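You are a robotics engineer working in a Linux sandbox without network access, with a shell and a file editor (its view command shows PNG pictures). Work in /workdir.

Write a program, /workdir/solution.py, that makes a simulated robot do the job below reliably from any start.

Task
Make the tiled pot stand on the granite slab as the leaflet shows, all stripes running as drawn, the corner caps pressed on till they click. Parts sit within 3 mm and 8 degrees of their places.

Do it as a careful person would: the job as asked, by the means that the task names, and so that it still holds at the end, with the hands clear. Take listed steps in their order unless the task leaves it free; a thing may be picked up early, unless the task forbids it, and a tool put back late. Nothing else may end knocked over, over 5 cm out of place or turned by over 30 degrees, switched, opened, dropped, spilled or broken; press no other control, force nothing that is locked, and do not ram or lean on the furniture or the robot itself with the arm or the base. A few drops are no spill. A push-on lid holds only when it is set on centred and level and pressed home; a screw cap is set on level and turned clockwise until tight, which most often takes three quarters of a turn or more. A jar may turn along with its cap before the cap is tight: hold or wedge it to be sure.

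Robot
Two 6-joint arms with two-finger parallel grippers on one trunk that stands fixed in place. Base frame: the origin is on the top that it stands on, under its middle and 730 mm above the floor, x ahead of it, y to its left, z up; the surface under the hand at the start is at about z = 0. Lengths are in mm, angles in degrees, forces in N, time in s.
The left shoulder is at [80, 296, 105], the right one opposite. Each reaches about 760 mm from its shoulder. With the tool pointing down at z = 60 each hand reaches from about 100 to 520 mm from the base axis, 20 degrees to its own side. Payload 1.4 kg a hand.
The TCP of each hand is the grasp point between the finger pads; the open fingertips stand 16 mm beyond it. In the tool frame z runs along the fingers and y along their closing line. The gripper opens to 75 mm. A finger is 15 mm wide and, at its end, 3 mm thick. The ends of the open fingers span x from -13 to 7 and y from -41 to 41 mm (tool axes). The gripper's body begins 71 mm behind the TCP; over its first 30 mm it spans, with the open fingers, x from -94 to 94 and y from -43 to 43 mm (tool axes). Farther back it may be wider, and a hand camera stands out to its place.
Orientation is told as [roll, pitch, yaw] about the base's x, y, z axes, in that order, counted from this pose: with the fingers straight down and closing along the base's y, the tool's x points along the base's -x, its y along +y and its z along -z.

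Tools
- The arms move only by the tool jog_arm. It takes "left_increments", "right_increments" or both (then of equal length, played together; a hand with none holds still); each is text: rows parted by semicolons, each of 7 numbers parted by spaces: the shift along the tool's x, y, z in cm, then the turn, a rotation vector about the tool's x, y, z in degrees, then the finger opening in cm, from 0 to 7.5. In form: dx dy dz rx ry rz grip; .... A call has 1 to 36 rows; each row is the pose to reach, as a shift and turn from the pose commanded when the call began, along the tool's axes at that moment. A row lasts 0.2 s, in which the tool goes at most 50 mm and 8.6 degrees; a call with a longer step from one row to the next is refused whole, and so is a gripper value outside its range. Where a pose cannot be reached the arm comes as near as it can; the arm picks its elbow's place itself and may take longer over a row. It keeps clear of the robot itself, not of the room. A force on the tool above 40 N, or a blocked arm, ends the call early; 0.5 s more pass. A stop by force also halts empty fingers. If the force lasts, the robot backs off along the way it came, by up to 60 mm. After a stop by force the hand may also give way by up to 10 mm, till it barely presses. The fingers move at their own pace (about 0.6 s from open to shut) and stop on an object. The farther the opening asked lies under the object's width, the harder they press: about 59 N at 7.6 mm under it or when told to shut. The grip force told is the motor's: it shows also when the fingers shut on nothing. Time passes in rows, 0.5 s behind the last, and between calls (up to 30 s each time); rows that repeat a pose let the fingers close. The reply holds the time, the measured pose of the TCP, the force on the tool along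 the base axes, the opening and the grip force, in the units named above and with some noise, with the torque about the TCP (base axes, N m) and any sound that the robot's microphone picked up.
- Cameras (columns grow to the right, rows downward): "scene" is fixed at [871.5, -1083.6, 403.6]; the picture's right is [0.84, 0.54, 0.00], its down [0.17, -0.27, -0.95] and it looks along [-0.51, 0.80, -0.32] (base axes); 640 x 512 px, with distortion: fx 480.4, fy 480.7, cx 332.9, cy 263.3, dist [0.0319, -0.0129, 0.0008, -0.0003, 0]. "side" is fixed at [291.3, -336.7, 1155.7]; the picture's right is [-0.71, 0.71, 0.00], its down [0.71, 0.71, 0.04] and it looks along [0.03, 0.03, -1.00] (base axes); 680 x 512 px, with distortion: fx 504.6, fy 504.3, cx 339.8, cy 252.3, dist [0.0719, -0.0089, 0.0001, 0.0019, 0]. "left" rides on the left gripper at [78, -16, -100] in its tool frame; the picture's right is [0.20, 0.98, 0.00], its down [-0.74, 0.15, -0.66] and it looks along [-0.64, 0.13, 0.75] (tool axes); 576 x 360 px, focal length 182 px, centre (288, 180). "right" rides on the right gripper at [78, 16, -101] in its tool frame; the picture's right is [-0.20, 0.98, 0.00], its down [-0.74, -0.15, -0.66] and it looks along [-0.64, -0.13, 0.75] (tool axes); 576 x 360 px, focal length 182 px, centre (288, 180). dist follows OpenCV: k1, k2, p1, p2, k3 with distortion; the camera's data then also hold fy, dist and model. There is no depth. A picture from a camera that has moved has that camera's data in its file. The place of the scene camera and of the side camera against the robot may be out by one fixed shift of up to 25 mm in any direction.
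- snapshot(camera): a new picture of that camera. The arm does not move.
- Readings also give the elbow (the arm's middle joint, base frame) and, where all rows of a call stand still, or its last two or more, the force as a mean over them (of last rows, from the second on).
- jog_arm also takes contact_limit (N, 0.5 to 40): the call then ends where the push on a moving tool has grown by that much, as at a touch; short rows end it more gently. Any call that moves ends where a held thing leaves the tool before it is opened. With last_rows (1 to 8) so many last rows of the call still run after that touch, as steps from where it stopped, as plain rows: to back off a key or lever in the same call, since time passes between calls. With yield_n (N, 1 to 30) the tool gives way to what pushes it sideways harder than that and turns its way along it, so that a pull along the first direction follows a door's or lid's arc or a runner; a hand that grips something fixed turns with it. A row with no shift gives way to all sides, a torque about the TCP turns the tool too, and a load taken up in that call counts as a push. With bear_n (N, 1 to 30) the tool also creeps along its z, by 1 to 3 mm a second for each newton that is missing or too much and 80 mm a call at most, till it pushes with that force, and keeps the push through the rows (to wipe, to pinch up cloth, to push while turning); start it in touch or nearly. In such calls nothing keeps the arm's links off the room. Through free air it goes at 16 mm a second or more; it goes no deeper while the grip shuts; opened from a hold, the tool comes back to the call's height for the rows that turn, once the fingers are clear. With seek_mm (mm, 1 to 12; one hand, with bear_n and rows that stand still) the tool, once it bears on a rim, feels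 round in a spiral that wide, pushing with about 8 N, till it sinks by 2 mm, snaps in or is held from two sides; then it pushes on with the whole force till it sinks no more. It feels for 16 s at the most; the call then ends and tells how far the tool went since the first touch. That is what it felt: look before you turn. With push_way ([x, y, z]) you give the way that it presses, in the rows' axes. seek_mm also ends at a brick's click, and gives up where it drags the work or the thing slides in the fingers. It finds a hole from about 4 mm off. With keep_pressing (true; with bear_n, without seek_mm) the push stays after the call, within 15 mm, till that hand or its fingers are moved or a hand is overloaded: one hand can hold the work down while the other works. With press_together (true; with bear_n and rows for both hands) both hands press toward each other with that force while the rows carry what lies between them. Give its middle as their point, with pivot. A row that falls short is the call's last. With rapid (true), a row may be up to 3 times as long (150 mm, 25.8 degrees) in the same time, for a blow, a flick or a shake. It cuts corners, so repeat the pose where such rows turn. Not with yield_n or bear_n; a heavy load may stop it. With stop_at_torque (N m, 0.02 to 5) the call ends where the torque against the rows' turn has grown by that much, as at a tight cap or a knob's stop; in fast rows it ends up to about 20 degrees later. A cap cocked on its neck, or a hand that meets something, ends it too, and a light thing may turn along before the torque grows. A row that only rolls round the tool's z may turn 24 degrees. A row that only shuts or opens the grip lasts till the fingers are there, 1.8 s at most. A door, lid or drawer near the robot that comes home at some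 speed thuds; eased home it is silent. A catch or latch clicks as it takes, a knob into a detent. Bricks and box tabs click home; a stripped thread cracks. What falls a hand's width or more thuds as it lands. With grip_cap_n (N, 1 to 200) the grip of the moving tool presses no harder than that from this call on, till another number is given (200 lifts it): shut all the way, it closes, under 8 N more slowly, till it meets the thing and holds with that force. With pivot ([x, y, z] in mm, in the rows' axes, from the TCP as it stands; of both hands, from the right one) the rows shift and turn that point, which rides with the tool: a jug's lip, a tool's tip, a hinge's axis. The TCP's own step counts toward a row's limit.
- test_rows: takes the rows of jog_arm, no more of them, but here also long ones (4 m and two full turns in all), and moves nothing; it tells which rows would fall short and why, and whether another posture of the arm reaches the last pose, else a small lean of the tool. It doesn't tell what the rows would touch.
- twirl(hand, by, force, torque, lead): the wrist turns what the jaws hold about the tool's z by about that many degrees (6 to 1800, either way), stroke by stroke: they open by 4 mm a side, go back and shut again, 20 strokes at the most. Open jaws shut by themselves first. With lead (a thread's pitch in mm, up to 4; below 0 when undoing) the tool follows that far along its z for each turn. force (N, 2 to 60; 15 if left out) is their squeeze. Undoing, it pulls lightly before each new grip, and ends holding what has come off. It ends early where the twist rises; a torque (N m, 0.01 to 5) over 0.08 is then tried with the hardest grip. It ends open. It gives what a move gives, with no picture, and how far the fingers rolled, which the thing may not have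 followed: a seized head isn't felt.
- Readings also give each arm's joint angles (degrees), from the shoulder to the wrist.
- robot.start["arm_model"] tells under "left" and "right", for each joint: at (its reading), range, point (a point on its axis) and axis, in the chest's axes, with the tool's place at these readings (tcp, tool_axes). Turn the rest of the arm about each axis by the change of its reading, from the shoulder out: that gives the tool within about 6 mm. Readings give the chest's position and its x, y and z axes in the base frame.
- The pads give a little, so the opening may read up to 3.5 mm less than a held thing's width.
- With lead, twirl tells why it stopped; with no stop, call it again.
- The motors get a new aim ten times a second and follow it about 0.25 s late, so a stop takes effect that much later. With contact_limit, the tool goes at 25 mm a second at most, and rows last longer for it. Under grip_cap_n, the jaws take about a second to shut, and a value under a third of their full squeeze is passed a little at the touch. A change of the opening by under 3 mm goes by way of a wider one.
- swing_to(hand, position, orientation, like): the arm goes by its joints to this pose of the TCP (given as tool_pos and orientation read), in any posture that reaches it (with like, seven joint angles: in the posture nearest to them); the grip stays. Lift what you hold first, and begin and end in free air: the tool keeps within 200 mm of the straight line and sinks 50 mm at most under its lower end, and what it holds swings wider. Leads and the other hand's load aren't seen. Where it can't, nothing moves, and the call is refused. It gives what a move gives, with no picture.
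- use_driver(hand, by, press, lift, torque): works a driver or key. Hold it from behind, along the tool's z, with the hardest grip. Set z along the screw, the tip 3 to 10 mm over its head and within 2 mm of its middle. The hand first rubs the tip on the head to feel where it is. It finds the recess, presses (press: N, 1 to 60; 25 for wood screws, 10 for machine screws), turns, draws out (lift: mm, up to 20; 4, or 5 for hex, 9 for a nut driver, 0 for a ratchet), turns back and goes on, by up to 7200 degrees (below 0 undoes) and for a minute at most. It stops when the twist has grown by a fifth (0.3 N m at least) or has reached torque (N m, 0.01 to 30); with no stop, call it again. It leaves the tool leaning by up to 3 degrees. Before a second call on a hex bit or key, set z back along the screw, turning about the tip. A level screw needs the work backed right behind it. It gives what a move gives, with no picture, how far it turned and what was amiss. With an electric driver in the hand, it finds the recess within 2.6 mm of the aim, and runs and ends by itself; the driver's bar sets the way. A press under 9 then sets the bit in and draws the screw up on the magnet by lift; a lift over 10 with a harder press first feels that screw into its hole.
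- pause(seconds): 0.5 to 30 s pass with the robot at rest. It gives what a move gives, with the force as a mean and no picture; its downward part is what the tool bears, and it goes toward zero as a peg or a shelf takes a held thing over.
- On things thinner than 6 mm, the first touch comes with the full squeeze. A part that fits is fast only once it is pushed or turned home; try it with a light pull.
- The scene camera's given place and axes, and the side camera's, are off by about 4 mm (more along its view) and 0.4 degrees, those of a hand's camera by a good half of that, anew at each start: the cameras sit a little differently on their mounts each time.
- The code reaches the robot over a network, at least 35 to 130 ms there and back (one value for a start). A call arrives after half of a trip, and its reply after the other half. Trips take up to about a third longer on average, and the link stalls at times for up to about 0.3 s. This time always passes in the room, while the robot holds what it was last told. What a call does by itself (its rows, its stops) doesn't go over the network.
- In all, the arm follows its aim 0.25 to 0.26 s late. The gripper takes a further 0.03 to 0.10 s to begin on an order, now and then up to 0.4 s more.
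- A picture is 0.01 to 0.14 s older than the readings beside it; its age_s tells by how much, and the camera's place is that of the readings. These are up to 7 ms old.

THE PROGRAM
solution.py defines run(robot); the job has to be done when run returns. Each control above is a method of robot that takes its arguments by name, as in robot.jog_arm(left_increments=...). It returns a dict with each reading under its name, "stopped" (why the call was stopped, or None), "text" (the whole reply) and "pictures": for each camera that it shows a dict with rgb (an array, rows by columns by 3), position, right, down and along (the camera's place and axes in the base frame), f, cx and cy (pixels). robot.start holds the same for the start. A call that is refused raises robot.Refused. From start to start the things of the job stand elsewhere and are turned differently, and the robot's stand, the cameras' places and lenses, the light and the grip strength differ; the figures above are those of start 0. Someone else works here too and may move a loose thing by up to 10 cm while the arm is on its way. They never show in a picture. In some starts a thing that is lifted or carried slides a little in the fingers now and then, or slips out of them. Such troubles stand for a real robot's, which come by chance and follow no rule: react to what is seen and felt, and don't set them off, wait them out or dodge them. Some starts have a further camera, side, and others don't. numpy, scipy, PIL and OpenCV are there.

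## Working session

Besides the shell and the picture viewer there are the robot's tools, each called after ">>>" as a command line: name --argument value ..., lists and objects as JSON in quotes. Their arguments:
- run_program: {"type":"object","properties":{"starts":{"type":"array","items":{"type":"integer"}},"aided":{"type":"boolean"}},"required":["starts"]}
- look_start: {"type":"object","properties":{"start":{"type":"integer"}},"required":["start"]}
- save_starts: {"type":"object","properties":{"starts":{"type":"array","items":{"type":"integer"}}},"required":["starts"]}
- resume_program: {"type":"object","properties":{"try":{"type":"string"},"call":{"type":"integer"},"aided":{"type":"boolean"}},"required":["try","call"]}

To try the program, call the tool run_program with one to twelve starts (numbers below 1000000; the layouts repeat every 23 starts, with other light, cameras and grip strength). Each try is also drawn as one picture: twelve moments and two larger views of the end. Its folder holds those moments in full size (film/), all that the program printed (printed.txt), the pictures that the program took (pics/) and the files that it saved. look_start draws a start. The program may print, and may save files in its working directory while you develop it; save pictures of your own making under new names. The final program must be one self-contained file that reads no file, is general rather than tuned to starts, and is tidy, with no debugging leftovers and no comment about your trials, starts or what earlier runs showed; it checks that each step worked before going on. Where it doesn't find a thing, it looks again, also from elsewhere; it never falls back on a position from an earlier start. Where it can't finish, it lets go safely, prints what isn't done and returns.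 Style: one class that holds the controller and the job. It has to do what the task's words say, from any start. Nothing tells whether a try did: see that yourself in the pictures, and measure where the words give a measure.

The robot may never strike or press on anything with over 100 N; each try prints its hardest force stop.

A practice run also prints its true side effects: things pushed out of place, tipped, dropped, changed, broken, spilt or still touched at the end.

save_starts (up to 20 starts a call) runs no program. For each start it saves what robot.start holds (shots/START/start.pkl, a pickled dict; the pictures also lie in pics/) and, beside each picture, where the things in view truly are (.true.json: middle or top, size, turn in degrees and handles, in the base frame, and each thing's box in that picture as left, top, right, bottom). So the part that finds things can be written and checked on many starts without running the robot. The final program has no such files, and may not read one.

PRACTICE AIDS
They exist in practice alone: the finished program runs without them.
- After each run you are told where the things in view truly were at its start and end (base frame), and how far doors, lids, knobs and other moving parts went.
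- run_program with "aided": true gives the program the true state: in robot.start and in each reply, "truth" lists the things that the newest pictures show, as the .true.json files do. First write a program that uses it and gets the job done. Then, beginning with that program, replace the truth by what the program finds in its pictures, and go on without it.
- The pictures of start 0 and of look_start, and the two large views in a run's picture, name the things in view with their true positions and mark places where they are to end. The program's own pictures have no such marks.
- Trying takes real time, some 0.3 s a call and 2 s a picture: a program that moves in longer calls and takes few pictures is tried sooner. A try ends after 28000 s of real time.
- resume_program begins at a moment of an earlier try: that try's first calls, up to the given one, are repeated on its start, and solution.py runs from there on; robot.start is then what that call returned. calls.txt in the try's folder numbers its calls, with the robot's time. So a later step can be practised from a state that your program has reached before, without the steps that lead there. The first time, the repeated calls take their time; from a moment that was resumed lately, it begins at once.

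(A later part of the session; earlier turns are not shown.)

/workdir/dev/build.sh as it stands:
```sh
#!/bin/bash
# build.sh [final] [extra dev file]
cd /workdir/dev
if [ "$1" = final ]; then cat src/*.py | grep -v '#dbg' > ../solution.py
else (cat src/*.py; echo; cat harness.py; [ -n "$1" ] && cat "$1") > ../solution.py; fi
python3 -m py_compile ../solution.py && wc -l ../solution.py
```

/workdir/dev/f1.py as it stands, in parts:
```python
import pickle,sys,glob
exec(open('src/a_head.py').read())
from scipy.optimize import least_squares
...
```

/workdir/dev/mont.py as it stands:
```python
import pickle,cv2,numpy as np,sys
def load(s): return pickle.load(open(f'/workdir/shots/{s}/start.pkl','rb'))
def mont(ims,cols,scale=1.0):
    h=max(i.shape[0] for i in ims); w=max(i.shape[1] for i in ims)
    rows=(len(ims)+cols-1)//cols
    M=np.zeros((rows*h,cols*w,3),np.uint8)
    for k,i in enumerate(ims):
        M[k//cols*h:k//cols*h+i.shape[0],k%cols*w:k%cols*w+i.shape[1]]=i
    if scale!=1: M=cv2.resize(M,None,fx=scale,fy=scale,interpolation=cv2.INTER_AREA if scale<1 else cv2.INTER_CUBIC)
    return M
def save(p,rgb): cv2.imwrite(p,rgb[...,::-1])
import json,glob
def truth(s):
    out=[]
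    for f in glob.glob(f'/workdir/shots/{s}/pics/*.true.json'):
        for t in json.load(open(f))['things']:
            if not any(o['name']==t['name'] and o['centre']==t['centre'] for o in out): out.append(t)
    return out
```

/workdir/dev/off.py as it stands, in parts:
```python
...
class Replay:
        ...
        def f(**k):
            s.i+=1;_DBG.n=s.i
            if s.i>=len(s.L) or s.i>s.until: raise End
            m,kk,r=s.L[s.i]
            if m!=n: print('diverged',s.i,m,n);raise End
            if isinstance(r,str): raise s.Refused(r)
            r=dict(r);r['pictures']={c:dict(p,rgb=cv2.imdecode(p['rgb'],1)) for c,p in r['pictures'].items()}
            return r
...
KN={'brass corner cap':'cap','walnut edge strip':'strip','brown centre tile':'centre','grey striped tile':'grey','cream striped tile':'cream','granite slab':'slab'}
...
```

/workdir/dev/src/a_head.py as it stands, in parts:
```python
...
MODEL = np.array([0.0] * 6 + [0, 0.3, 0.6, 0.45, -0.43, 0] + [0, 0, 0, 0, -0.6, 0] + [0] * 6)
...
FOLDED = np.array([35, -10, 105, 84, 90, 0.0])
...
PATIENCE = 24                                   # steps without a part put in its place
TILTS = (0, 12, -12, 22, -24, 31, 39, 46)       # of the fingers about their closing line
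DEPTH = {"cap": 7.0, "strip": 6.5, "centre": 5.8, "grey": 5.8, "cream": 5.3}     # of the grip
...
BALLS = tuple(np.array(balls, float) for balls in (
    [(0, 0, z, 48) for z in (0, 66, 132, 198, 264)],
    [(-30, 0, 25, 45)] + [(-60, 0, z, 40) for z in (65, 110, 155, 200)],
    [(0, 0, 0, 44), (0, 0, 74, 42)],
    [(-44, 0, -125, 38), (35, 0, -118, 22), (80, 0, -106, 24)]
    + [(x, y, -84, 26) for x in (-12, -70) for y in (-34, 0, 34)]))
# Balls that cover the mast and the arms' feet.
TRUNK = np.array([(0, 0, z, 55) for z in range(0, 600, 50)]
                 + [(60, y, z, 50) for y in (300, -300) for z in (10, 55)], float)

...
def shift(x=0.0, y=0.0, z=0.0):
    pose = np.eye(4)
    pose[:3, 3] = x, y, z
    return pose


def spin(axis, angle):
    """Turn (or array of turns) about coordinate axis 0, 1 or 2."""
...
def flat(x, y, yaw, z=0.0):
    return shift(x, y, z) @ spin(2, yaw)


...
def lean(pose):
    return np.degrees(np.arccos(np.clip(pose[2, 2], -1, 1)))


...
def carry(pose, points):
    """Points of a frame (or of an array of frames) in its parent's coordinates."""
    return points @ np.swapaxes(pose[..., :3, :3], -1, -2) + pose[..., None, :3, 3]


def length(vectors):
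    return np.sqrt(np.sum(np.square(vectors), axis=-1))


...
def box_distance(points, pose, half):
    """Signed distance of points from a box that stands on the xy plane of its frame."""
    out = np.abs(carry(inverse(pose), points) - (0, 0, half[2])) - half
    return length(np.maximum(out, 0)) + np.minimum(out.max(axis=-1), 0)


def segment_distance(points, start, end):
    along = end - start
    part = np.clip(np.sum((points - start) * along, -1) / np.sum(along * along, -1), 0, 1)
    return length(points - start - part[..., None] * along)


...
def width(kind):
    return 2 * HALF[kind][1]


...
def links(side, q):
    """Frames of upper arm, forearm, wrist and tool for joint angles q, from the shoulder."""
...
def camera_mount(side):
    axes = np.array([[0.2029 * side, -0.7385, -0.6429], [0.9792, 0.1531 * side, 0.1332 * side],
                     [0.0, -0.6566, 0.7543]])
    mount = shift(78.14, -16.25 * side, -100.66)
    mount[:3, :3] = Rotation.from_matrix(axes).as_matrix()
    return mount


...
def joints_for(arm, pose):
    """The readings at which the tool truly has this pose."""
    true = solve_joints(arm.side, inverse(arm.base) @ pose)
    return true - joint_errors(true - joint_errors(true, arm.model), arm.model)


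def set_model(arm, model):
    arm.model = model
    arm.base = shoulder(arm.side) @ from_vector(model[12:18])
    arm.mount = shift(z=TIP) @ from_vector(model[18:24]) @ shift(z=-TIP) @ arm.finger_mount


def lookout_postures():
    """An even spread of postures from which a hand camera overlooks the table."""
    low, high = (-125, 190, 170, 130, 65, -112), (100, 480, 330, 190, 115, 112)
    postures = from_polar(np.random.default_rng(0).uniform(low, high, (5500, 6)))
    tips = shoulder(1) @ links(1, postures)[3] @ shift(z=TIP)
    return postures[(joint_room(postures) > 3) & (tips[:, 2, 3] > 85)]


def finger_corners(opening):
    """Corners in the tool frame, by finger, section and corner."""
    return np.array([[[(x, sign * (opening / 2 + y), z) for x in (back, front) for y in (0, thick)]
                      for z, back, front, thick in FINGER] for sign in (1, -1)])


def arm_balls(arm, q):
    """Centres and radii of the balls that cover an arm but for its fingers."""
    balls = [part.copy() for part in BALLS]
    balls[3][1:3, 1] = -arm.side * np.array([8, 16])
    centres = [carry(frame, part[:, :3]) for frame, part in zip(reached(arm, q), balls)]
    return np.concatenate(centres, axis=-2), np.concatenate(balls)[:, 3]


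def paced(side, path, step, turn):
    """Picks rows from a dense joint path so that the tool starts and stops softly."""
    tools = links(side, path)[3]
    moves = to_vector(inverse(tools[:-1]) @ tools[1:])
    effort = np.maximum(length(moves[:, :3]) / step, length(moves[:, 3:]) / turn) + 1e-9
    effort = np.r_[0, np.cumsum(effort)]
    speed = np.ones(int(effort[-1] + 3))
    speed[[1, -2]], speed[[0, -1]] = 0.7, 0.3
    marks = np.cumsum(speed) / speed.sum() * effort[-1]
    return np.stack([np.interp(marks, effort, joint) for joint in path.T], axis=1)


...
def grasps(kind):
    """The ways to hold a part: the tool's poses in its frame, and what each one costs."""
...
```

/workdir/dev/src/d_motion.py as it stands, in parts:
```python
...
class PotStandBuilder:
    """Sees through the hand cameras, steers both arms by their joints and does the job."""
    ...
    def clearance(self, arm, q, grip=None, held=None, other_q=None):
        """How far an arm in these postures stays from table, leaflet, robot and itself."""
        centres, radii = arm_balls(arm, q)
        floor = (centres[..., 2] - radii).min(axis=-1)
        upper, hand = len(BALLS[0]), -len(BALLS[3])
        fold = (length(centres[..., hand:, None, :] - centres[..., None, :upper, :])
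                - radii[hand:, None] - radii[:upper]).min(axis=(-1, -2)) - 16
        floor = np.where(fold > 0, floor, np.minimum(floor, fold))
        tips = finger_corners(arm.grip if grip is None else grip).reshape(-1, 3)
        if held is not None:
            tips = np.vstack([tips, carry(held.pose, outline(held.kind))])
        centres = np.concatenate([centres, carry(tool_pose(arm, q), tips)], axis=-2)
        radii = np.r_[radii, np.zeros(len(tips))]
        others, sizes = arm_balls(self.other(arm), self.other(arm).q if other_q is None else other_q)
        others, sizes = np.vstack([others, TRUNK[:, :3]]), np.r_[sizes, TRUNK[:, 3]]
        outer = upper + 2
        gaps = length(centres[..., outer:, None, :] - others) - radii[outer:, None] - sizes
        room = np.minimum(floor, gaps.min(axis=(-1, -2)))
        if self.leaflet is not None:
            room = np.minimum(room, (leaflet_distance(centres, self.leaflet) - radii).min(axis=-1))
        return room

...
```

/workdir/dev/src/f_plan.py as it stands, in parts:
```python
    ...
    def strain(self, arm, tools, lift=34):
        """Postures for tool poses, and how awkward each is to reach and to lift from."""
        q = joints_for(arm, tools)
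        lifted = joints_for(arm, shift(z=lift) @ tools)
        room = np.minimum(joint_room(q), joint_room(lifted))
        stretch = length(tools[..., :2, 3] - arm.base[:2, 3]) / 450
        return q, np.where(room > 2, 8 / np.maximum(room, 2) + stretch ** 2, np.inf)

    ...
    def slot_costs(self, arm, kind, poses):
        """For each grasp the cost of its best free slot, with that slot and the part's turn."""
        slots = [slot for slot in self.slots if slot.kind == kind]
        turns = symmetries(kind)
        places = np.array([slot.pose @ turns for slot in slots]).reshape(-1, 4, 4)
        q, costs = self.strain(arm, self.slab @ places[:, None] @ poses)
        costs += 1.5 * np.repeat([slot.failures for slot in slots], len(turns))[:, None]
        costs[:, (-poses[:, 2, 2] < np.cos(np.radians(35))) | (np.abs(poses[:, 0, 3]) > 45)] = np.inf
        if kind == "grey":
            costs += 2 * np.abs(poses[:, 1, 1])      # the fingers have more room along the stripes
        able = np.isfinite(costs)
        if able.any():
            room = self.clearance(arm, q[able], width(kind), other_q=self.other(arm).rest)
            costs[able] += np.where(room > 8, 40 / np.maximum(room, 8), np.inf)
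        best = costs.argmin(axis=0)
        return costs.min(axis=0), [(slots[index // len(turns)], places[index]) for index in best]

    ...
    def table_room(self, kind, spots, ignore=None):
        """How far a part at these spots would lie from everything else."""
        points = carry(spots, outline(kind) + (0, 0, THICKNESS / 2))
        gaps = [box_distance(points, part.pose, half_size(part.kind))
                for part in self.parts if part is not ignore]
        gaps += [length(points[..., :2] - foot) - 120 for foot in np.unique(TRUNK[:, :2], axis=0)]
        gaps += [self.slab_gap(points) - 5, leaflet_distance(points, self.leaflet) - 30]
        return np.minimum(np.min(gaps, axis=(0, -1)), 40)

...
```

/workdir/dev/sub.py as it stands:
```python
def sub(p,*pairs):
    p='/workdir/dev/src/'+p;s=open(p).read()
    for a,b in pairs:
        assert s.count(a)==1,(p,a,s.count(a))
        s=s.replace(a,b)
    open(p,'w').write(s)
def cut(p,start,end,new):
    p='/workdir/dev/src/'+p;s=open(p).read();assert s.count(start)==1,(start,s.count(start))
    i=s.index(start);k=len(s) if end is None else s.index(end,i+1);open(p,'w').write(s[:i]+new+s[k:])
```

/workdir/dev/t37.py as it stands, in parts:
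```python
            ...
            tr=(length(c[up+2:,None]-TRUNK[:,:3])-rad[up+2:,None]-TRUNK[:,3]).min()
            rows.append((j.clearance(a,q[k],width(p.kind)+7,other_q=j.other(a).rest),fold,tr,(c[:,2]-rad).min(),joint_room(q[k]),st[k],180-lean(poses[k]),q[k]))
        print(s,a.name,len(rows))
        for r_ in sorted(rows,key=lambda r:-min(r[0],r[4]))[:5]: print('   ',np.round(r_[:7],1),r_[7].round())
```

```bash
cd /workdir/dev; cat > t40.py <<'E'
from off import *
from scipy.optimize import minimize
ok,bad=pickle.load(open('guard.pkl','rb'));Q=np.vstack([ok,bad]);y=np.r_[np.ones(len(ok)),-np.ones(len(bad))]
F=links(1,Q)
tips=finger_corners(38).reshape(-1,3)
def gaps(p):
    H=np.array([(-44,0,-125,38),(35,-8,-118,22),(p[0],-16,p[1],p[2])]+[(x,yy,p[11],26) for x in (-12,-70) for yy in (-p[12],0,p[12])]+[(*t,0) for t in tips],float)
    hc=carry(F[3],H[:,:3])
    foot=np.array([(0,s*p[3],p[4],p[5]) for s in (1,-1)]+[(0,0,p[6],p[7])]);up=np.array([(p[13],0,0,p[8]),(0,0,66,p[9]),(0,0,132,p[9])])
    oc=np.concatenate([np.tile(foot[:,:3],(len(Q),1,1)),carry(F[0],up[:,:3])],1);r=np.r_[foot[:,3],up[:,3]]
    return length(hc[:,:,None]-oc[:,None])-H[:,3][:,None]-r
p0=np.array([78,-116,24,60,-80,55,-50,55,48,45,0,-84,34,0.])
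def cost(p):
    g=gaps(p).min(axis=(1,2));return np.minimum(np.logaddexp(0,-y*g/2),6).sum()+np.sum(((p-p0)/12)**2)
p=minimize(cost,p0,method='Powell',options=dict(maxfev=2500)).x
g=gaps(p);f=g.min(axis=(1,2));print('acc',(np.sign(f)==y).mean(),np.percentile(f[y>0],[0,2,10,50]).round(1),np.percentile(f[y<0],[50,90,95,98,100]).round(1));print(p.round())
import collections;print(collections.Counter(tuple(map(int,np.unravel_index(x.argmin(),x.shape))) for x in g[y<0]).most_common())
E
time python3 t40.py; python3 -c "
import cv2
a=cv2.imread('/workdir/start0/pics/000_side.png');cv2.imwrite('a.png',cv2.resize(a[0:330,150:680],None,fx=1.6,fy=1.6,interpolation=cv2.INTER_CUBIC))"
```

```text
acc 0.7579113924050633 [-20.2 -10.7  -2.7   5.2] [-1.4  4.6  8.4 11.2 66.6]
[  76. -137.   22.   74.  -67.   51.  -50.   43.   41.   53.   -0.  -69.   40.    8.]
[((2, 4), 31), ((5, 3), 31), ((3, 3), 17), ((3, 0), 15), ((3, 1), 14), ((5, 0), 12), ((2, 3), 11), ((32, 0), 8), ((6, 1), 7), ((16, 0), 7), ((8, 3), 6), ((8, 0), 6), ((6, 3), 6), ((28, 1), 5), ((32, 1), 5), ((16, 1), 4), ((28, 0), 4), ((5, 1), 3), ((12, 0), 3), ((12, 1), 3), ((1, 3), 2), ((15, 0), 2), ((26, 0), 2), ((2, 0), 2), ((26, 1), 2), ((14, 0), 2), ((4, 1), 1), ((27, 1), 1), ((6, 0), 1), ((2, 1), 1), ((27, 0), 1), ((30, 1), 1), ((6, 2), 1), ((10, 0), 1), ((31, 0), 1), ((20, 0), 1), ((2, 5), 1)]
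real	1m0.701s
user	0m44.293s
sys	0m14.597s
```

View /workdir/dev/a.png

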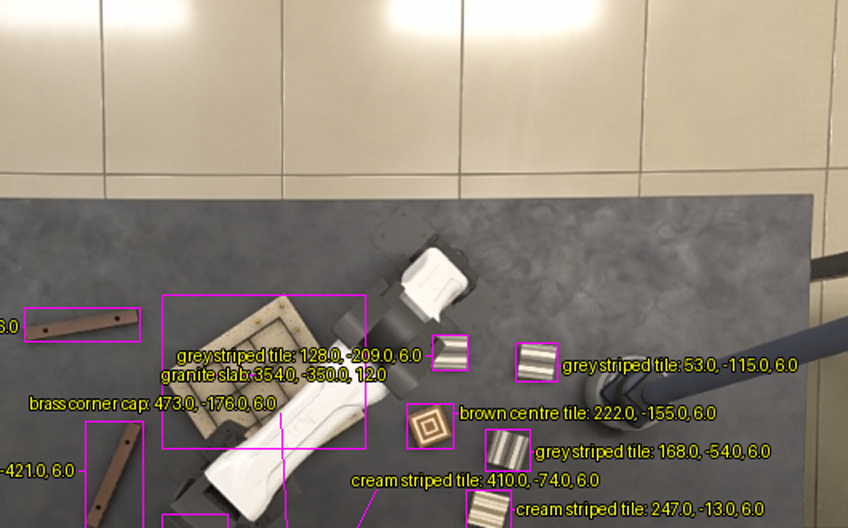

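```bash
cd /workdir/dev; cat > t40.py <<'E'
from off import *
from scipy.optimize import least_squares
ok,bad=pickle.load(open('guard.pkl','rb'));Q=np.vstack([ok,bad]);y=np.r_[np.ones(len(ok)),-np.ones(len(bad))]
F=links(1,Q)
tips=finger_corners(38).reshape(-1,3)
def gaps(p):
    H=np.array([(-44,0,-125,38),(35,-8,-118,22),(p[0],-16,p[1],p[2])]+[(x,yy,p[8],26) for x in (p[11],p[12]) for yy in (-p[9],0,p[9])]+[(*t,0) for t in tips],float)
    hc=carry(F[3],H[:,:3])
    up=np.array([(p[10],0,0,p[6]),(p[13],0,66,p[7]),(p[13],0,132,p[7])])
    g=length(hc[:,:,None]-carry(F[0],up[:,:3])[:,None])-H[:,3][:,None]-up[:,3]
    b=box_distance(hc,shift(z=-105),np.array(p[3:6]))-H[:,3]
    return np.concatenate([g,b[...,None]],2)
p0=np.array([78,-120,22,42,106,38,44,42,-72,42,0,-12,-70,0.])
def res(p,t):
    g=gaps(p).reshape(len(Q),-1);m=g.min(1);g=m-t*np.log(np.exp(-(g-m[:,None])/t).sum(1))
    return np.r_[np.logaddexp(0,-y*g/1.5+1)*.7,(p-p0)/10]
p=p0
for t in (2,.5): p=least_squares(res,p,args=(t,),loss='cauchy',max_nfev=40).x
g=gaps(p);f=g.min(axis=(1,2));print('acc',(np.sign(f)==y).mean(),np.percentile(f[y>0],[0,2,10,50]).round(1),np.percentile(f[y<0],[50,90,95,98,100]).round(1));print(p.round())
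import collections;print(collections.Counter(tuple(map(int,np.unravel_index(x.argmin(),x.shape))) for x in g[y<0]).most_common(12))
for i in np.flatnonzero((y<0)&(f>5)): print(Q[i].round(),f[i].round(),F[3][i,:3,3].round(),np.unravel_index(g[i].argmin(),g[i].shape))
E
time python3 t40.py | sed 's/np.int64//g'
```

```text
acc 0.7689873417721519 [-18.7 -10.4  -3.    4.1] [-1.4  3.4  5.   9.8 64. ]
[  76. -143.   31.   41.  118.   35.   27.   42.  -77.   43.   23.  -12.  -68.    4.]
[((2, 1), 32), ((5, 0), 31), ((3, 0), 17), ((36, 3), 16), ((3, 3), 12), ((2, 0), 10), ((28, 3), 10), ((20, 3), 10), ((32, 3), 10), ((6, 3), 9), ((16, 3), 7), ((5, 3), 7)]
[-60. -26. 141.  65.  91.  40.] 9.0 [ 82.  90. -53.] ((5), (0))
[ 62. -24. 140.  63.  89. -38.] 10.0 [  82. -100.  -53.] ((30), (3))
[  35.  -26.  147.   64.   68. -106.] 5.0 [ 96. -94. -84.] ((3), (0))
[-125.    6.  131.   56.   71.   52.] 28.0 [-34. 199. -84.] ((5), (3))
[-52. -28. 148.  59. 103.  88.] 7.0 [ 92. 107. -83.] ((18), (3))
[ 94.  12. 124.  60. 107. -44.] 52.0 [  63. -200.  -84.] ((3), (3))
[ 33. -20. 141.  66.  80.  53.] 5.0 [  62. -117.  -53.] ((12), (3))
[-69. -13. 136.  65. 100. -48.] 8.0 [ -6. 152. -52.] ((32), (3))
[ 56. -34. 144.  61.  81. -44.] 9.0 [  78. -106.  -53.] ((30), (3))
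[ 93.  10. 113.  66.  95. -27.] 64.0 [  23. -226.  -53.] ((2), (2))
[-88. -17. 139.  65.  81.  51.] 5.0 [ 63. 125. -53.] ((10), (3))
[111.  -2. 134.  58.  95. -28.] 13.0 [ -22. -156.  -83.] ((36), (3))
real	0m25.170s
user	0m22.639s
sys	0m3.232s
```

```bash
cd /workdir/dev; cat > t41.py <<'E'
from off import *
import off; off.debug=lambda *a:0
class R: 
    class Refused(Exception): pass
H=np.array([[-44,0,-125,38],[38,-10,-114,18],[77,-17,-122,20],[-6,-50,-63,20],[-12,0,-84,26],[-6,51,-64,21],[-73,-42,-68,28],[-70,0,-84,26],[-61,41,-71,30],[-31,32,-44,27],[-32,-32,-43,28],[-2,37,-4,12],[-7,-36,-19,19]],float)
O=np.array([[-6,-63,-65,52],[-1,70,-63,41],[-2,0,-71,42],[-3,0,-39,41],[26,9,17,30],[18,-3,0,44],[15,4,42,38]],float)
def rich(q):
    F=links(1,q);tur=spin(2,-q[0]);hc=carry(F[3],H[:,:3]);oc=np.vstack([O[:3,:3],carry(tur,O[3:6,:3]),carry(F[0],O[6:,:3])])
    return (length(hc[:,None]-oc)-H[:,3][:,None]-O[:,3]).min()
def compact(q,side,grip):
    F=links(1,q);p=[76,-130,24,41,112,35,40,42,-77,43,4,-12,-68,4]
    Hh=np.array([(-44,0,-125,38),(35,-8,-118,22),(p[0],-16,p[1],p[2])]+[(x,yy,p[8],26) for x in (p[11],p[12]) for yy in (-p[9],0,p[9])]+[(*t,0) for t in finger_corners(grip).reshape(-1,3)],float)
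    hc=carry(F[3],Hh[:,:3]);up=np.array([(p[10],0,0,p[6]),(p[13],0,66,p[7]),(p[13],0,132,p[7])])
    return (length(hc[:,None]-carry(F[0],up[:,:3]))-Hh[:,3][:,None]-up[:,3]).min(),(box_distance(hc,shift(z=-105),np.array(p[3:6]))-Hh[:,3]).min()
for s in range(23):
    r=R();r.start=pickle.load(open(f'/workdir/shots/{s}/start.pkl','rb'));j=PotStandBuilder(r)
    T=truth(s)
    for t in T:
        if t['name'] not in KN or 'slab' in t['name']: continue
        p=Record(kind=KN[t['name']],pose=flat(*t['centre'][:2],t['yaw']))
        for a in j.arms:
            if length((a.base-p.pose)[:2,3])>150: continue
            poses=grasps(p.kind)[0];q,st=j.strain(a,p.pose@poses);rows=[]
            for k in np.flatnonzero(np.isfinite(st)):
                ql=joints_for(a,shift(z=34)@p.pose@poses[k])
                rows.append((min(rich(q[k]),rich(ql)),*np.minimum(compact(q[k],1,width(p.kind)+13),compact(ql,1,width(p.kind)+13)),180-lean(poses[k])))
            print(s,p.kind,p.pose[:2,3],*[np.round(r_) for r_ in sorted(rows,reverse=True)[:3]])
E
time python3 t41.py
```

```text
0 grey [ 128. -209.] [12. 10. -0. 24.] [-6. -3.  0. 12.] [-15. -11.   2.   0.]
2 strip [ 140. -422.] [81. 57. 92. 24.] [56. 54. 90. 12.] [51. 40. 58. 24.]
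3 cream [185. 249.] [36. 43. 58. 24.] [29. 33. 57. 12.] [19. 20. 48.  0.]
3 cream [ 119. -194.] [10. 10.  0. 24.] [-3. 12. -1. 24.] [-5.  2.  0. 12.]
4 cream [169. 320.] [29. 25. 39. 24.] [23. 21. 34. 12.] [17. 16. 27.  0.]
7 strip [ 148. -352.] [24. 50. 24. 24.] [23. 43. 15. 12.] [18. 41.  8.  0.]
9 cream [140. 192.] [19. 33. 21. 24.] [18. 18.  6. 24.] [17. 22. 22. 12.]
9 cap [ 131. -295.] [ 5.  0. 13. 24.] [ -6. -11.  17.  24.] [-7. -7.  8. 12.]
10 grey [136. 232.] [26. 21. 27. 24.] [17. 19. 28. 12.] [ 4.  3. 29.  0.]
10 cream [176. 315.] [ 7.  7. 67. 24.] [-1.  7.  4. 24.] [-6. -6. 18. 22.]
10 strip [  39. -181.] [22. 30. 34. 24.] [17. 32. 35. 12.] [12. 24. 32.  0.]
12 cream [145. 389.] [17. 16. 13. 24.] [ 8. 12. 19. 24.] [ 2.  3. 18. 12.]
12 cream [118. 165.] [36. 52. 25. 24.] [34. 45. 26. 12.] [31. 44. 26.  0.]
13 grey [134. 191.] [17. 34. 19. 24.] [15. 23. 20. 12.] [14. 15. -1. 24.]
13 cap [ 139. -325.] [ 7.  3. 10. 24.] [ 5.  0.  7. 12.] [-3. -6.  5.  0.]
13 cap [ 183. -231.] [52. 53. 70. 24.] [47. 50. 72. 12.] [44. 40. 74. 24.]
14 cream [188. 332.] [27. 24. 67. 24.] [19. 24. 44. 24.] [13. 14. 41. 12.]
14 cap [112. 178.] [32. 29. 16. 24.] [25. 41. 12. 24.] [23. 36. 12. 12.]
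15 cream [176. 262.] [34. 30. 60. 24.] [25. 23. 61. 12.] [21. 23. 56.  0.]
16 centre [ 172. -227.] [35. 41. 49. 24.] [27. 31. 50. 12.] [17. 18. 42.  0.]
16 grey [  34. -167.] [18. 18.  9. 24.] [-4.  2. 10. 12.] [-18.  35. -10.  24.]
16 cream [ 200. -341.] [50. 46. 71. 24.] [37. 36. 67. 12.] [34. 36. 72. 24.]
17 grey [145. 206.] [24. 22. 20. 24.] [ 6.  8. 21. 12.] [-2. -3. -0.  0.]
17 cream [138. 410.] [27. 29. 24. 24.] [26. 30. 25. 12.] [19. 35.  3. 24.]
19 grey [144. 386.] [11. 13. 30. 24.] [ 9. 10. 29.  0.] [ 9. 15. 31. 12.]
20 cream [121. 187.] [15. 15.  6. 24.] [ 1. 19.  2. 24.] [-1. 10.  3. 12.]
21 grey [148. 342.] [-2.  4. -0. 12.] [-3. 14. -5. 24.] [-11. -11.  -0.   0.]
22 grey [162. 232.] [30. 27. 51. 24.] [19. 18. 52. 12.] [14. 16. 50.  0.]
22 cap [ 175. -260.] [35. 41. 59. 24.] [32. 28. 64. 24.] [26. 30. 55. 12.]
real	0m5.241s
user	0m4.656s
sys	0m0.381s
```

```bash
cd /workdir/dev; python3 - <<'E'
from sub import *
sub('a_head.py',
('TILTS = (0, 12, -12, 22, -24, 31, 39, 46)       #','TILTS = (0, 12, -12, 22, -24, 31, -33, 39, -40, 46)       #'),
('''# Balls that cover the mast''','''# The left gripper and an arm's foot with the room that the robot keeps round them.
GUARDED = np.array([(-44, 0, -125, 38), (35, -8, -118, 22), (76, -16, -128, 24)]
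                   + [(x, y, -77, 26) for x in (-12, -68) for y in (-43, 0, 43)], float)
FOOT = np.array([41, 112, 35.0])
# Balls that cover the mast'''),
('''def paced(side''','''def guard_room(side, q, opening):
    """How far a hand stays from its own upper arm and from the arms' feet."""
    upper, _, _, tool = links(side, q)
    tips = finger_corners(opening).reshape(-1, 3)
    centres = carry(tool, np.vstack([GUARDED[:, :3] * (1, side, 1), tips]))
    gaps = [segment_distance(centres, *np.moveaxis(carry(upper, BALLS[0][[0, -1], :3]), -2, 0)[..., None, :]) - 42]
    gaps += [box_distance(centres, shift(0, y, -105), FOOT) for y in (0, -600 * side)]
    return (np.min(gaps, axis=0) - np.r_[GUARDED[:, 3], np.zeros(len(tips))]).min(axis=-1)


def paced(side'''))
cut('d_motion.py','        floor = (centres[..., 2] - radii).min(axis=-1)\n','        if held is not None:','''        grip = arm.grip if grip is None else grip
        floor = np.minimum((centres[..., 2] - radii).min(axis=-1), 3 * guard_room(arm.side, q, grip))
        tips = finger_corners(grip).reshape(-1, 3)
''')
sub('d_motion.py',('outer = upper + 2','outer = len(BALLS[0]) + 2'))
sub('f_plan.py',('''        costs[:, (-poses[:, 2, 2] < np.cos(np.radians(35))) | (np.abs(poses[:, 0, 3]) > 45)] = np.inf
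''','''        tilt = -np.degrees(np.arcsin(poses[:, 2, 0]))
        costs[:, (tilt > 35) | (tilt < -29) | (np.abs(poses[:, 0, 3]) > 45)] = np.inf
'''))
E
python3 - <<'E'
from off import *
P=grasps('grey')[0][:10];print(-np.degrees(np.arcsin(P[:,2,0])),TILTS)
print(guard_room(1,FOLDED,75),[guard_room(1,np.r_[35,FOLDED[1:5],r],75).round() for r in (-110,-55,55,110)],[guard_room(1,np.r_[a,FOLDED[1:]],75).round() for a in range(-135,61,15)])
L=lookout_postures();print(np.percentile(guard_room(1,L,75),[1,10,50]))
P=grasps('strip')[0];print(P[:50,0,3].reshape(10,5))
E
time python3 t36.py
```

```text
[  0.  12. -12.  22. -24.  31. -33.  39. -40.  46.] (0, 12, -12, 22, -24, 31, -33, 39, -40, 46)
51.18817745129763 [np.float64(111.0), np.float64(103.0), np.float64(103.0), np.float64(111.0)] [np.float64(51.0), np.float64(51.0), np.float64(51.0), np.float64(51.0), np.float64(51.0), np.float64(51.0), np.float64(51.0), np.float64(51.0), np.float64(51.0), np.float64(51.0), np.float64(51.0), np.float64(51.0), np.float64(51.0), np.float64(51.0)]
[ 45.46  95.47 175.18]
[[ -0.75  27.25 -28.75  61.25 -62.75]
 [ -2.5   25.5  -30.5   59.5  -64.5 ]
 [  1.03  29.03 -26.97  63.03 -60.97]
 [ -3.97  24.03 -31.97  58.03 -65.97]
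 [  2.9   30.9  -25.1   64.9  -59.1 ]
 [ -5.34  22.66 -33.34  56.66 -67.34]
 [  4.4   32.4  -23.6   66.4  -57.6 ]
 [ -6.61  21.39 -34.61  55.39 -68.61]
 [  5.69  33.69 -22.31  67.69 -56.31]
 [ -8.38  19.62 -36.38  53.62 -70.38]]
0 [354.0, -350.0] drag strip [ 781. -356.]
1 [418.0, 169.0] drag cream [714. 190.] h
2 [330.0, -50.0]
3 [465.0, -181.0] drag cap [ 741. -416.] h
4 [295.0, -52.0]
5 [400.0, -145.0] drag strip [ 599. -580.] drag strip [ 798. -321.]
6 [424.0, -164.0] h drag strip [ 622. -466.]
7 [310.0, -39.0]
8 [403.0, 154.0] h
9 [325.0, -41.0]
10 [336.0, 58.0]
11 [410.0, 156.0] drag grey [794. 231.] drag cream [757. 418.]
12 [333.0, 122.0]
13 [330.0, -150.0]
14 [330.0, 150.0]
15 [343.0, -11.0]
16 [410.0, -226.0] drag strip [ 746. -386.] NONE grey [  34. -167.]
17 [330.0, 50.0]
18 [322.0, -133.0]
19 [310.0, 205.0]
20 [330.0, 150.0]
21 [331.0, 47.0] h
22 [323.0, -141.0]
real	2m23.661s
user	1m54.851s
sys	0m27.808s
```

```bash
cd /workdir/dev; sed -i 's/^for s,xy in .*/for s,xy in ((16,(34,-167)),):/' t37.py; sed -i 's/rows.append((j.clearance(a,q\[k\],width(p.kind)+7,other_q=j.other(a).rest),fold,/rows.append((j.clearance(a,q[k],width(p.kind)+7,other_q=j.other(a).rest),guard_room(a.side,q[k],55),/' t37.py; python3 t37.py; python3 -c "
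from mont import *
for t in truth(16): print(t['name'][:12],t['centre'][:2],t['yaw'],end='; ')"
```

```text
16 left 17
    [-9.1 -3.  -2.4 57.   3.4  inf  0. ] [90. 62. 32. 85. 89. 29.]
    [-35.9 -11.9 -35.9  57.    9.3   inf   0. ] [ 97.  56.  44.  79.  89. -54.]
    [-39.5 -13.2  38.7  12.9   9.1   1.9  40. ] [ 76.  36.  97.  34.  51. 109.]
    [-40.5 -13.5  27.9  26.7   8.5   2.   33. ] [ 77.  35.  94.  39.  58. 110.]
    [-40.8 -13.6  14.   43.4   7.    2.2  24. ] [ 80.  35.  89.  47.  67. 111.]
16 right 29
    [-14.4   5.1 -14.4  56.9  28.6   0.5  12. ] [107.  -4. 135.  59.  92. -11.]
    [-19.7  -6.6  34.9  56.9  25.1   0.5   0. ] [119. -31. 150.  60.  89. -90.]
    [-19.8  -6.6  30.2  56.9  24.1   0.5  12. ] [135. -27. 151.  58. 101. -74.]
    [-20.6  -6.9  47.8  43.4  27.5   0.5  24. ] [ 69.  -1. 139.  60.  74.  37.]
    [-22.6  -7.5  50.9  12.9  22.    0.7  40. ] [ 63.  16. 133.  66.  68.  27.]
granite slab [410.0, -226.0] -45.0; brown centre [172.0, -227.0] 151.0; grey striped [171.0, 42.0] -42.0; grey striped [135.0, -115.0] 70.0; grey striped [34.0, -167.0] -61.0; grey striped [249.0, -26.0] 59.0; cream stripe [339.0, 96.0] -34.0; cream stripe [258.0, 148.0] -17.0; cream stripe [247.0, -139.0] 60.0; cream stripe [200.0, -341.0] -46.0; walnut edge  [514.0, -397.0] 60.0; walnut edge  [746.0, -386.0] -144.0; walnut edge  [594.0, -532.0] -31.0; walnut edge  [512.0, -305.0] -137.0; brass corner [487.0, -585.0] 36.0; brass corner [334.0, -355.0] -160.0; 
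```

```bash
cd /workdir/dev; sed -i 's/key=lambda r:-min(r\[0\],r\[4\]))\[:5\]/key=lambda r:-r[1])[:9]/' t37.py; python3 t37.py | tail -10; python3 -c "
import cv2
a=cv2.imread('/workdir/shots/16/pics/000_scene.png');print(a.shape);cv2.imwrite('a.png',cv2.resize(a[:340,60:580],None,fx=1.7,fy=1.7,interpolation=cv2.INTER_CUBIC))"
```

```text
16 right 29
    [-42.3   7.5 -42.3  43.4  22.2   0.7  24. ] [109.   9. 128.  66.  94.  -9.]
    [-44.3   7.3 -44.3  12.9  13.1   1.5  40. ] [110.  26. 119.  75.  95.  -7.]
    [-52.6   7.2 -52.6  26.7  17.2   0.9  33. ] [110.  19. 123.  71.  95.  -8.]
    [-14.4   5.1 -14.4  56.9  28.6   0.5  12. ] [107.  -4. 135.  59.  92. -11.]
    [-19.7  -6.6  34.9  56.9  25.1   0.5   0. ] [119. -31. 150.  60.  89. -90.]
    [-19.8  -6.6  30.2  56.9  24.1   0.5  12. ] [135. -27. 151.  58. 101. -74.]
    [-20.6  -6.9  47.8  43.4  27.5   0.5  24. ] [ 69.  -1. 139.  60.  74.  37.]
    [-22.6  -7.5  50.9  12.9  22.    0.7  40. ] [ 63.  16. 133.  66.  68.  27.]
    [-23.5  -7.8  49.3  57.1  30.4   0.5  12. ] [ 76. -13. 143.  58.  81.  46.]
(512, 640, 3)
```

View /workdir/dev/a.png

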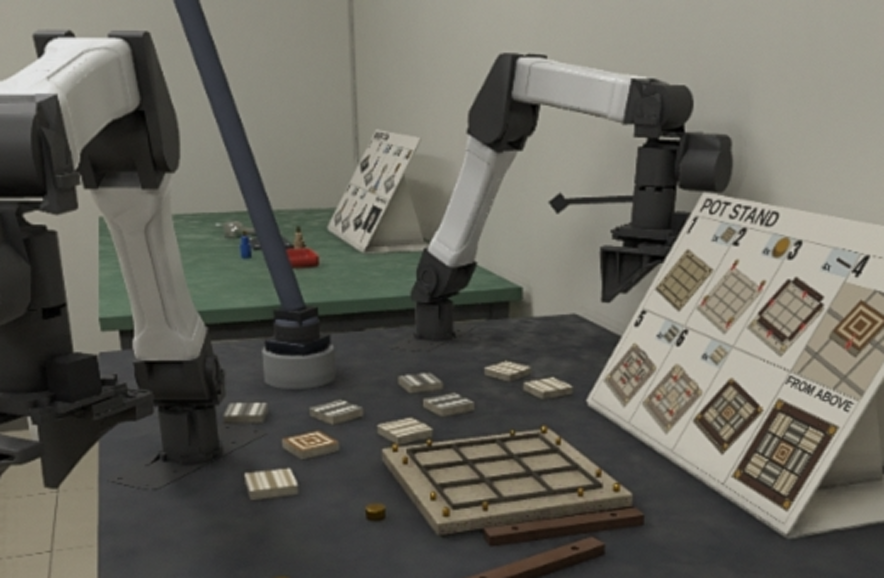

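```bash
cd /workdir/dev; cat > t42.py <<'E'
from off import *
ok,bad=pickle.load(open('guard.pkl','rb'))
a=Record(side=1,finger_mount=camera_mount(1));set_model(a,MODEL*0)
for nm,Q in (('ok',ok),('bad',bad)):
    c,r=arm_balls(a,Q);g=guard_room(1,Q,38)
    ax=(length(c[...,:2])-r);k=ax.argmin(1)
    for i in np.argsort(ax.min(1))[:9]: print(nm,Q[i].round(),'guard',g[i].round(),'axis gap',ax[i].min().round(),'ball',k[i],c[i,k[i]].round())
E
python3 t42.py
```

```text
ok [ 90.  -8. 132.  66.  95. -30.] guard 13.0 axis gap 56.0 ball 10 [ 61.  79. 279.]
ok [ 87.  -5. 137.  58.  96. -32.] guard 12.0 axis gap 63.0 ball 10 [ 70.  80. 249.]
ok [ 87.  -8. 132.  66.  96. -32.] guard 10.0 axis gap 64.0 ball 10 [ 70.  82. 279.]
ok [ 95. -16. 145.  51. 101. -85.] guard -3.0 axis gap 73.0 ball 20 [35. 92. 91.]
ok [ 84.  -5. 137.  57.  97. -36.] guard 11.0 axis gap 73.0 ball 10 [ 83.  82. 249.]
ok [ 87. -18. 144.  54.  89. -73.] guard 5.0 axis gap 75.0 ball 20 [ 55.  85. 107.]
ok [ 74.   1. 124.  62.  93. -19.] guard 45.0 axis gap 79.0 ball 18 [ 94.  46. 120.]
ok [ 79. -21. 144.  54.  77. -81.] guard 5.0 axis gap 83.0 ball 20 [ 64.  88. 120.]
ok [ 84. -19. 144.  54.  89. -96.] guard 6.0 axis gap 85.0 ball 20 [ 52.  98. 107.]
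bad [ 93.  10. 113.  66.  95. -27.] guard 76.0 axis gap -5.0 ball 18 [ 12.  18. 121.]
bad [ 94.  12. 124.  60. 107. -44.] guard 57.0 axis gap -2.0 ball 10 [ 41.  11. 227.]
bad [111.  -2. 134.  58.  95. -28.] guard 18.0 axis gap 38.0 ball 20 [-5. 63. 91.]
bad [ 90.  -9. 133.  66.  95. -30.] guard 7.0 axis gap 61.0 ball 10 [ 61.  85. 279.]
bad [ 87.  -6. 138.  58.  96. -32.] guard 6.0 axis gap 67.0 ball 10 [ 70.  86. 249.]
bad [ 87. -10. 133.  66.  96. -32.] guard 4.0 axis gap 69.0 ball 10 [ 70.  88. 279.]
bad [ 84.  -7. 138.  57.  97. -36.] guard 5.0 axis gap 77.0 ball 10 [ 83.  88. 249.]
bad [ 95. -18. 146.  52. 101. -85.] guard -7.0 axis gap 78.0 ball 20 [35. 98. 91.]
bad [ 87. -20. 145.  55.  89. -73.] guard 1.0 axis gap 80.0 ball 20 [ 55.  91. 107.]
```

```bash
cd /workdir/dev; python3 - <<'E'
from sub import *
sub('a_head.py',('''TRUNK = np.array([(0, 0, z, 55) for z in range(0, 600, 50)]
                 + [(60, y, z, 50) for y in (300, -300) for z in (10, 55)], float)''','''TRUNK = np.array([(0, 0, 25, 52), (0, 0, 70, 46)] + [(-z / 4, 0, 110 + z, 42) for z in range(0, 500, 40)]
                 + [(60, y, z, 44) for y in (300, -300) for z in (10, 55)], float)'''))
sub('f_plan.py',('for foot in np.unique(TRUNK[:, :2], axis=0)]','for foot in ((0, 0), (60, 300), (60, -300))]'))
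E
sed -i 's/^for s in range(23):/for s in map(int,sys.argv[1:]):/' t36.py; python3 t36.py 16 9 21; ./build.sh
```

```text
16 [410.0, -226.0] drag strip [ 746. -386.]
9 [325.0, -41.0]
21 [331.0, 47.0] h
1888 ../solution.py
```

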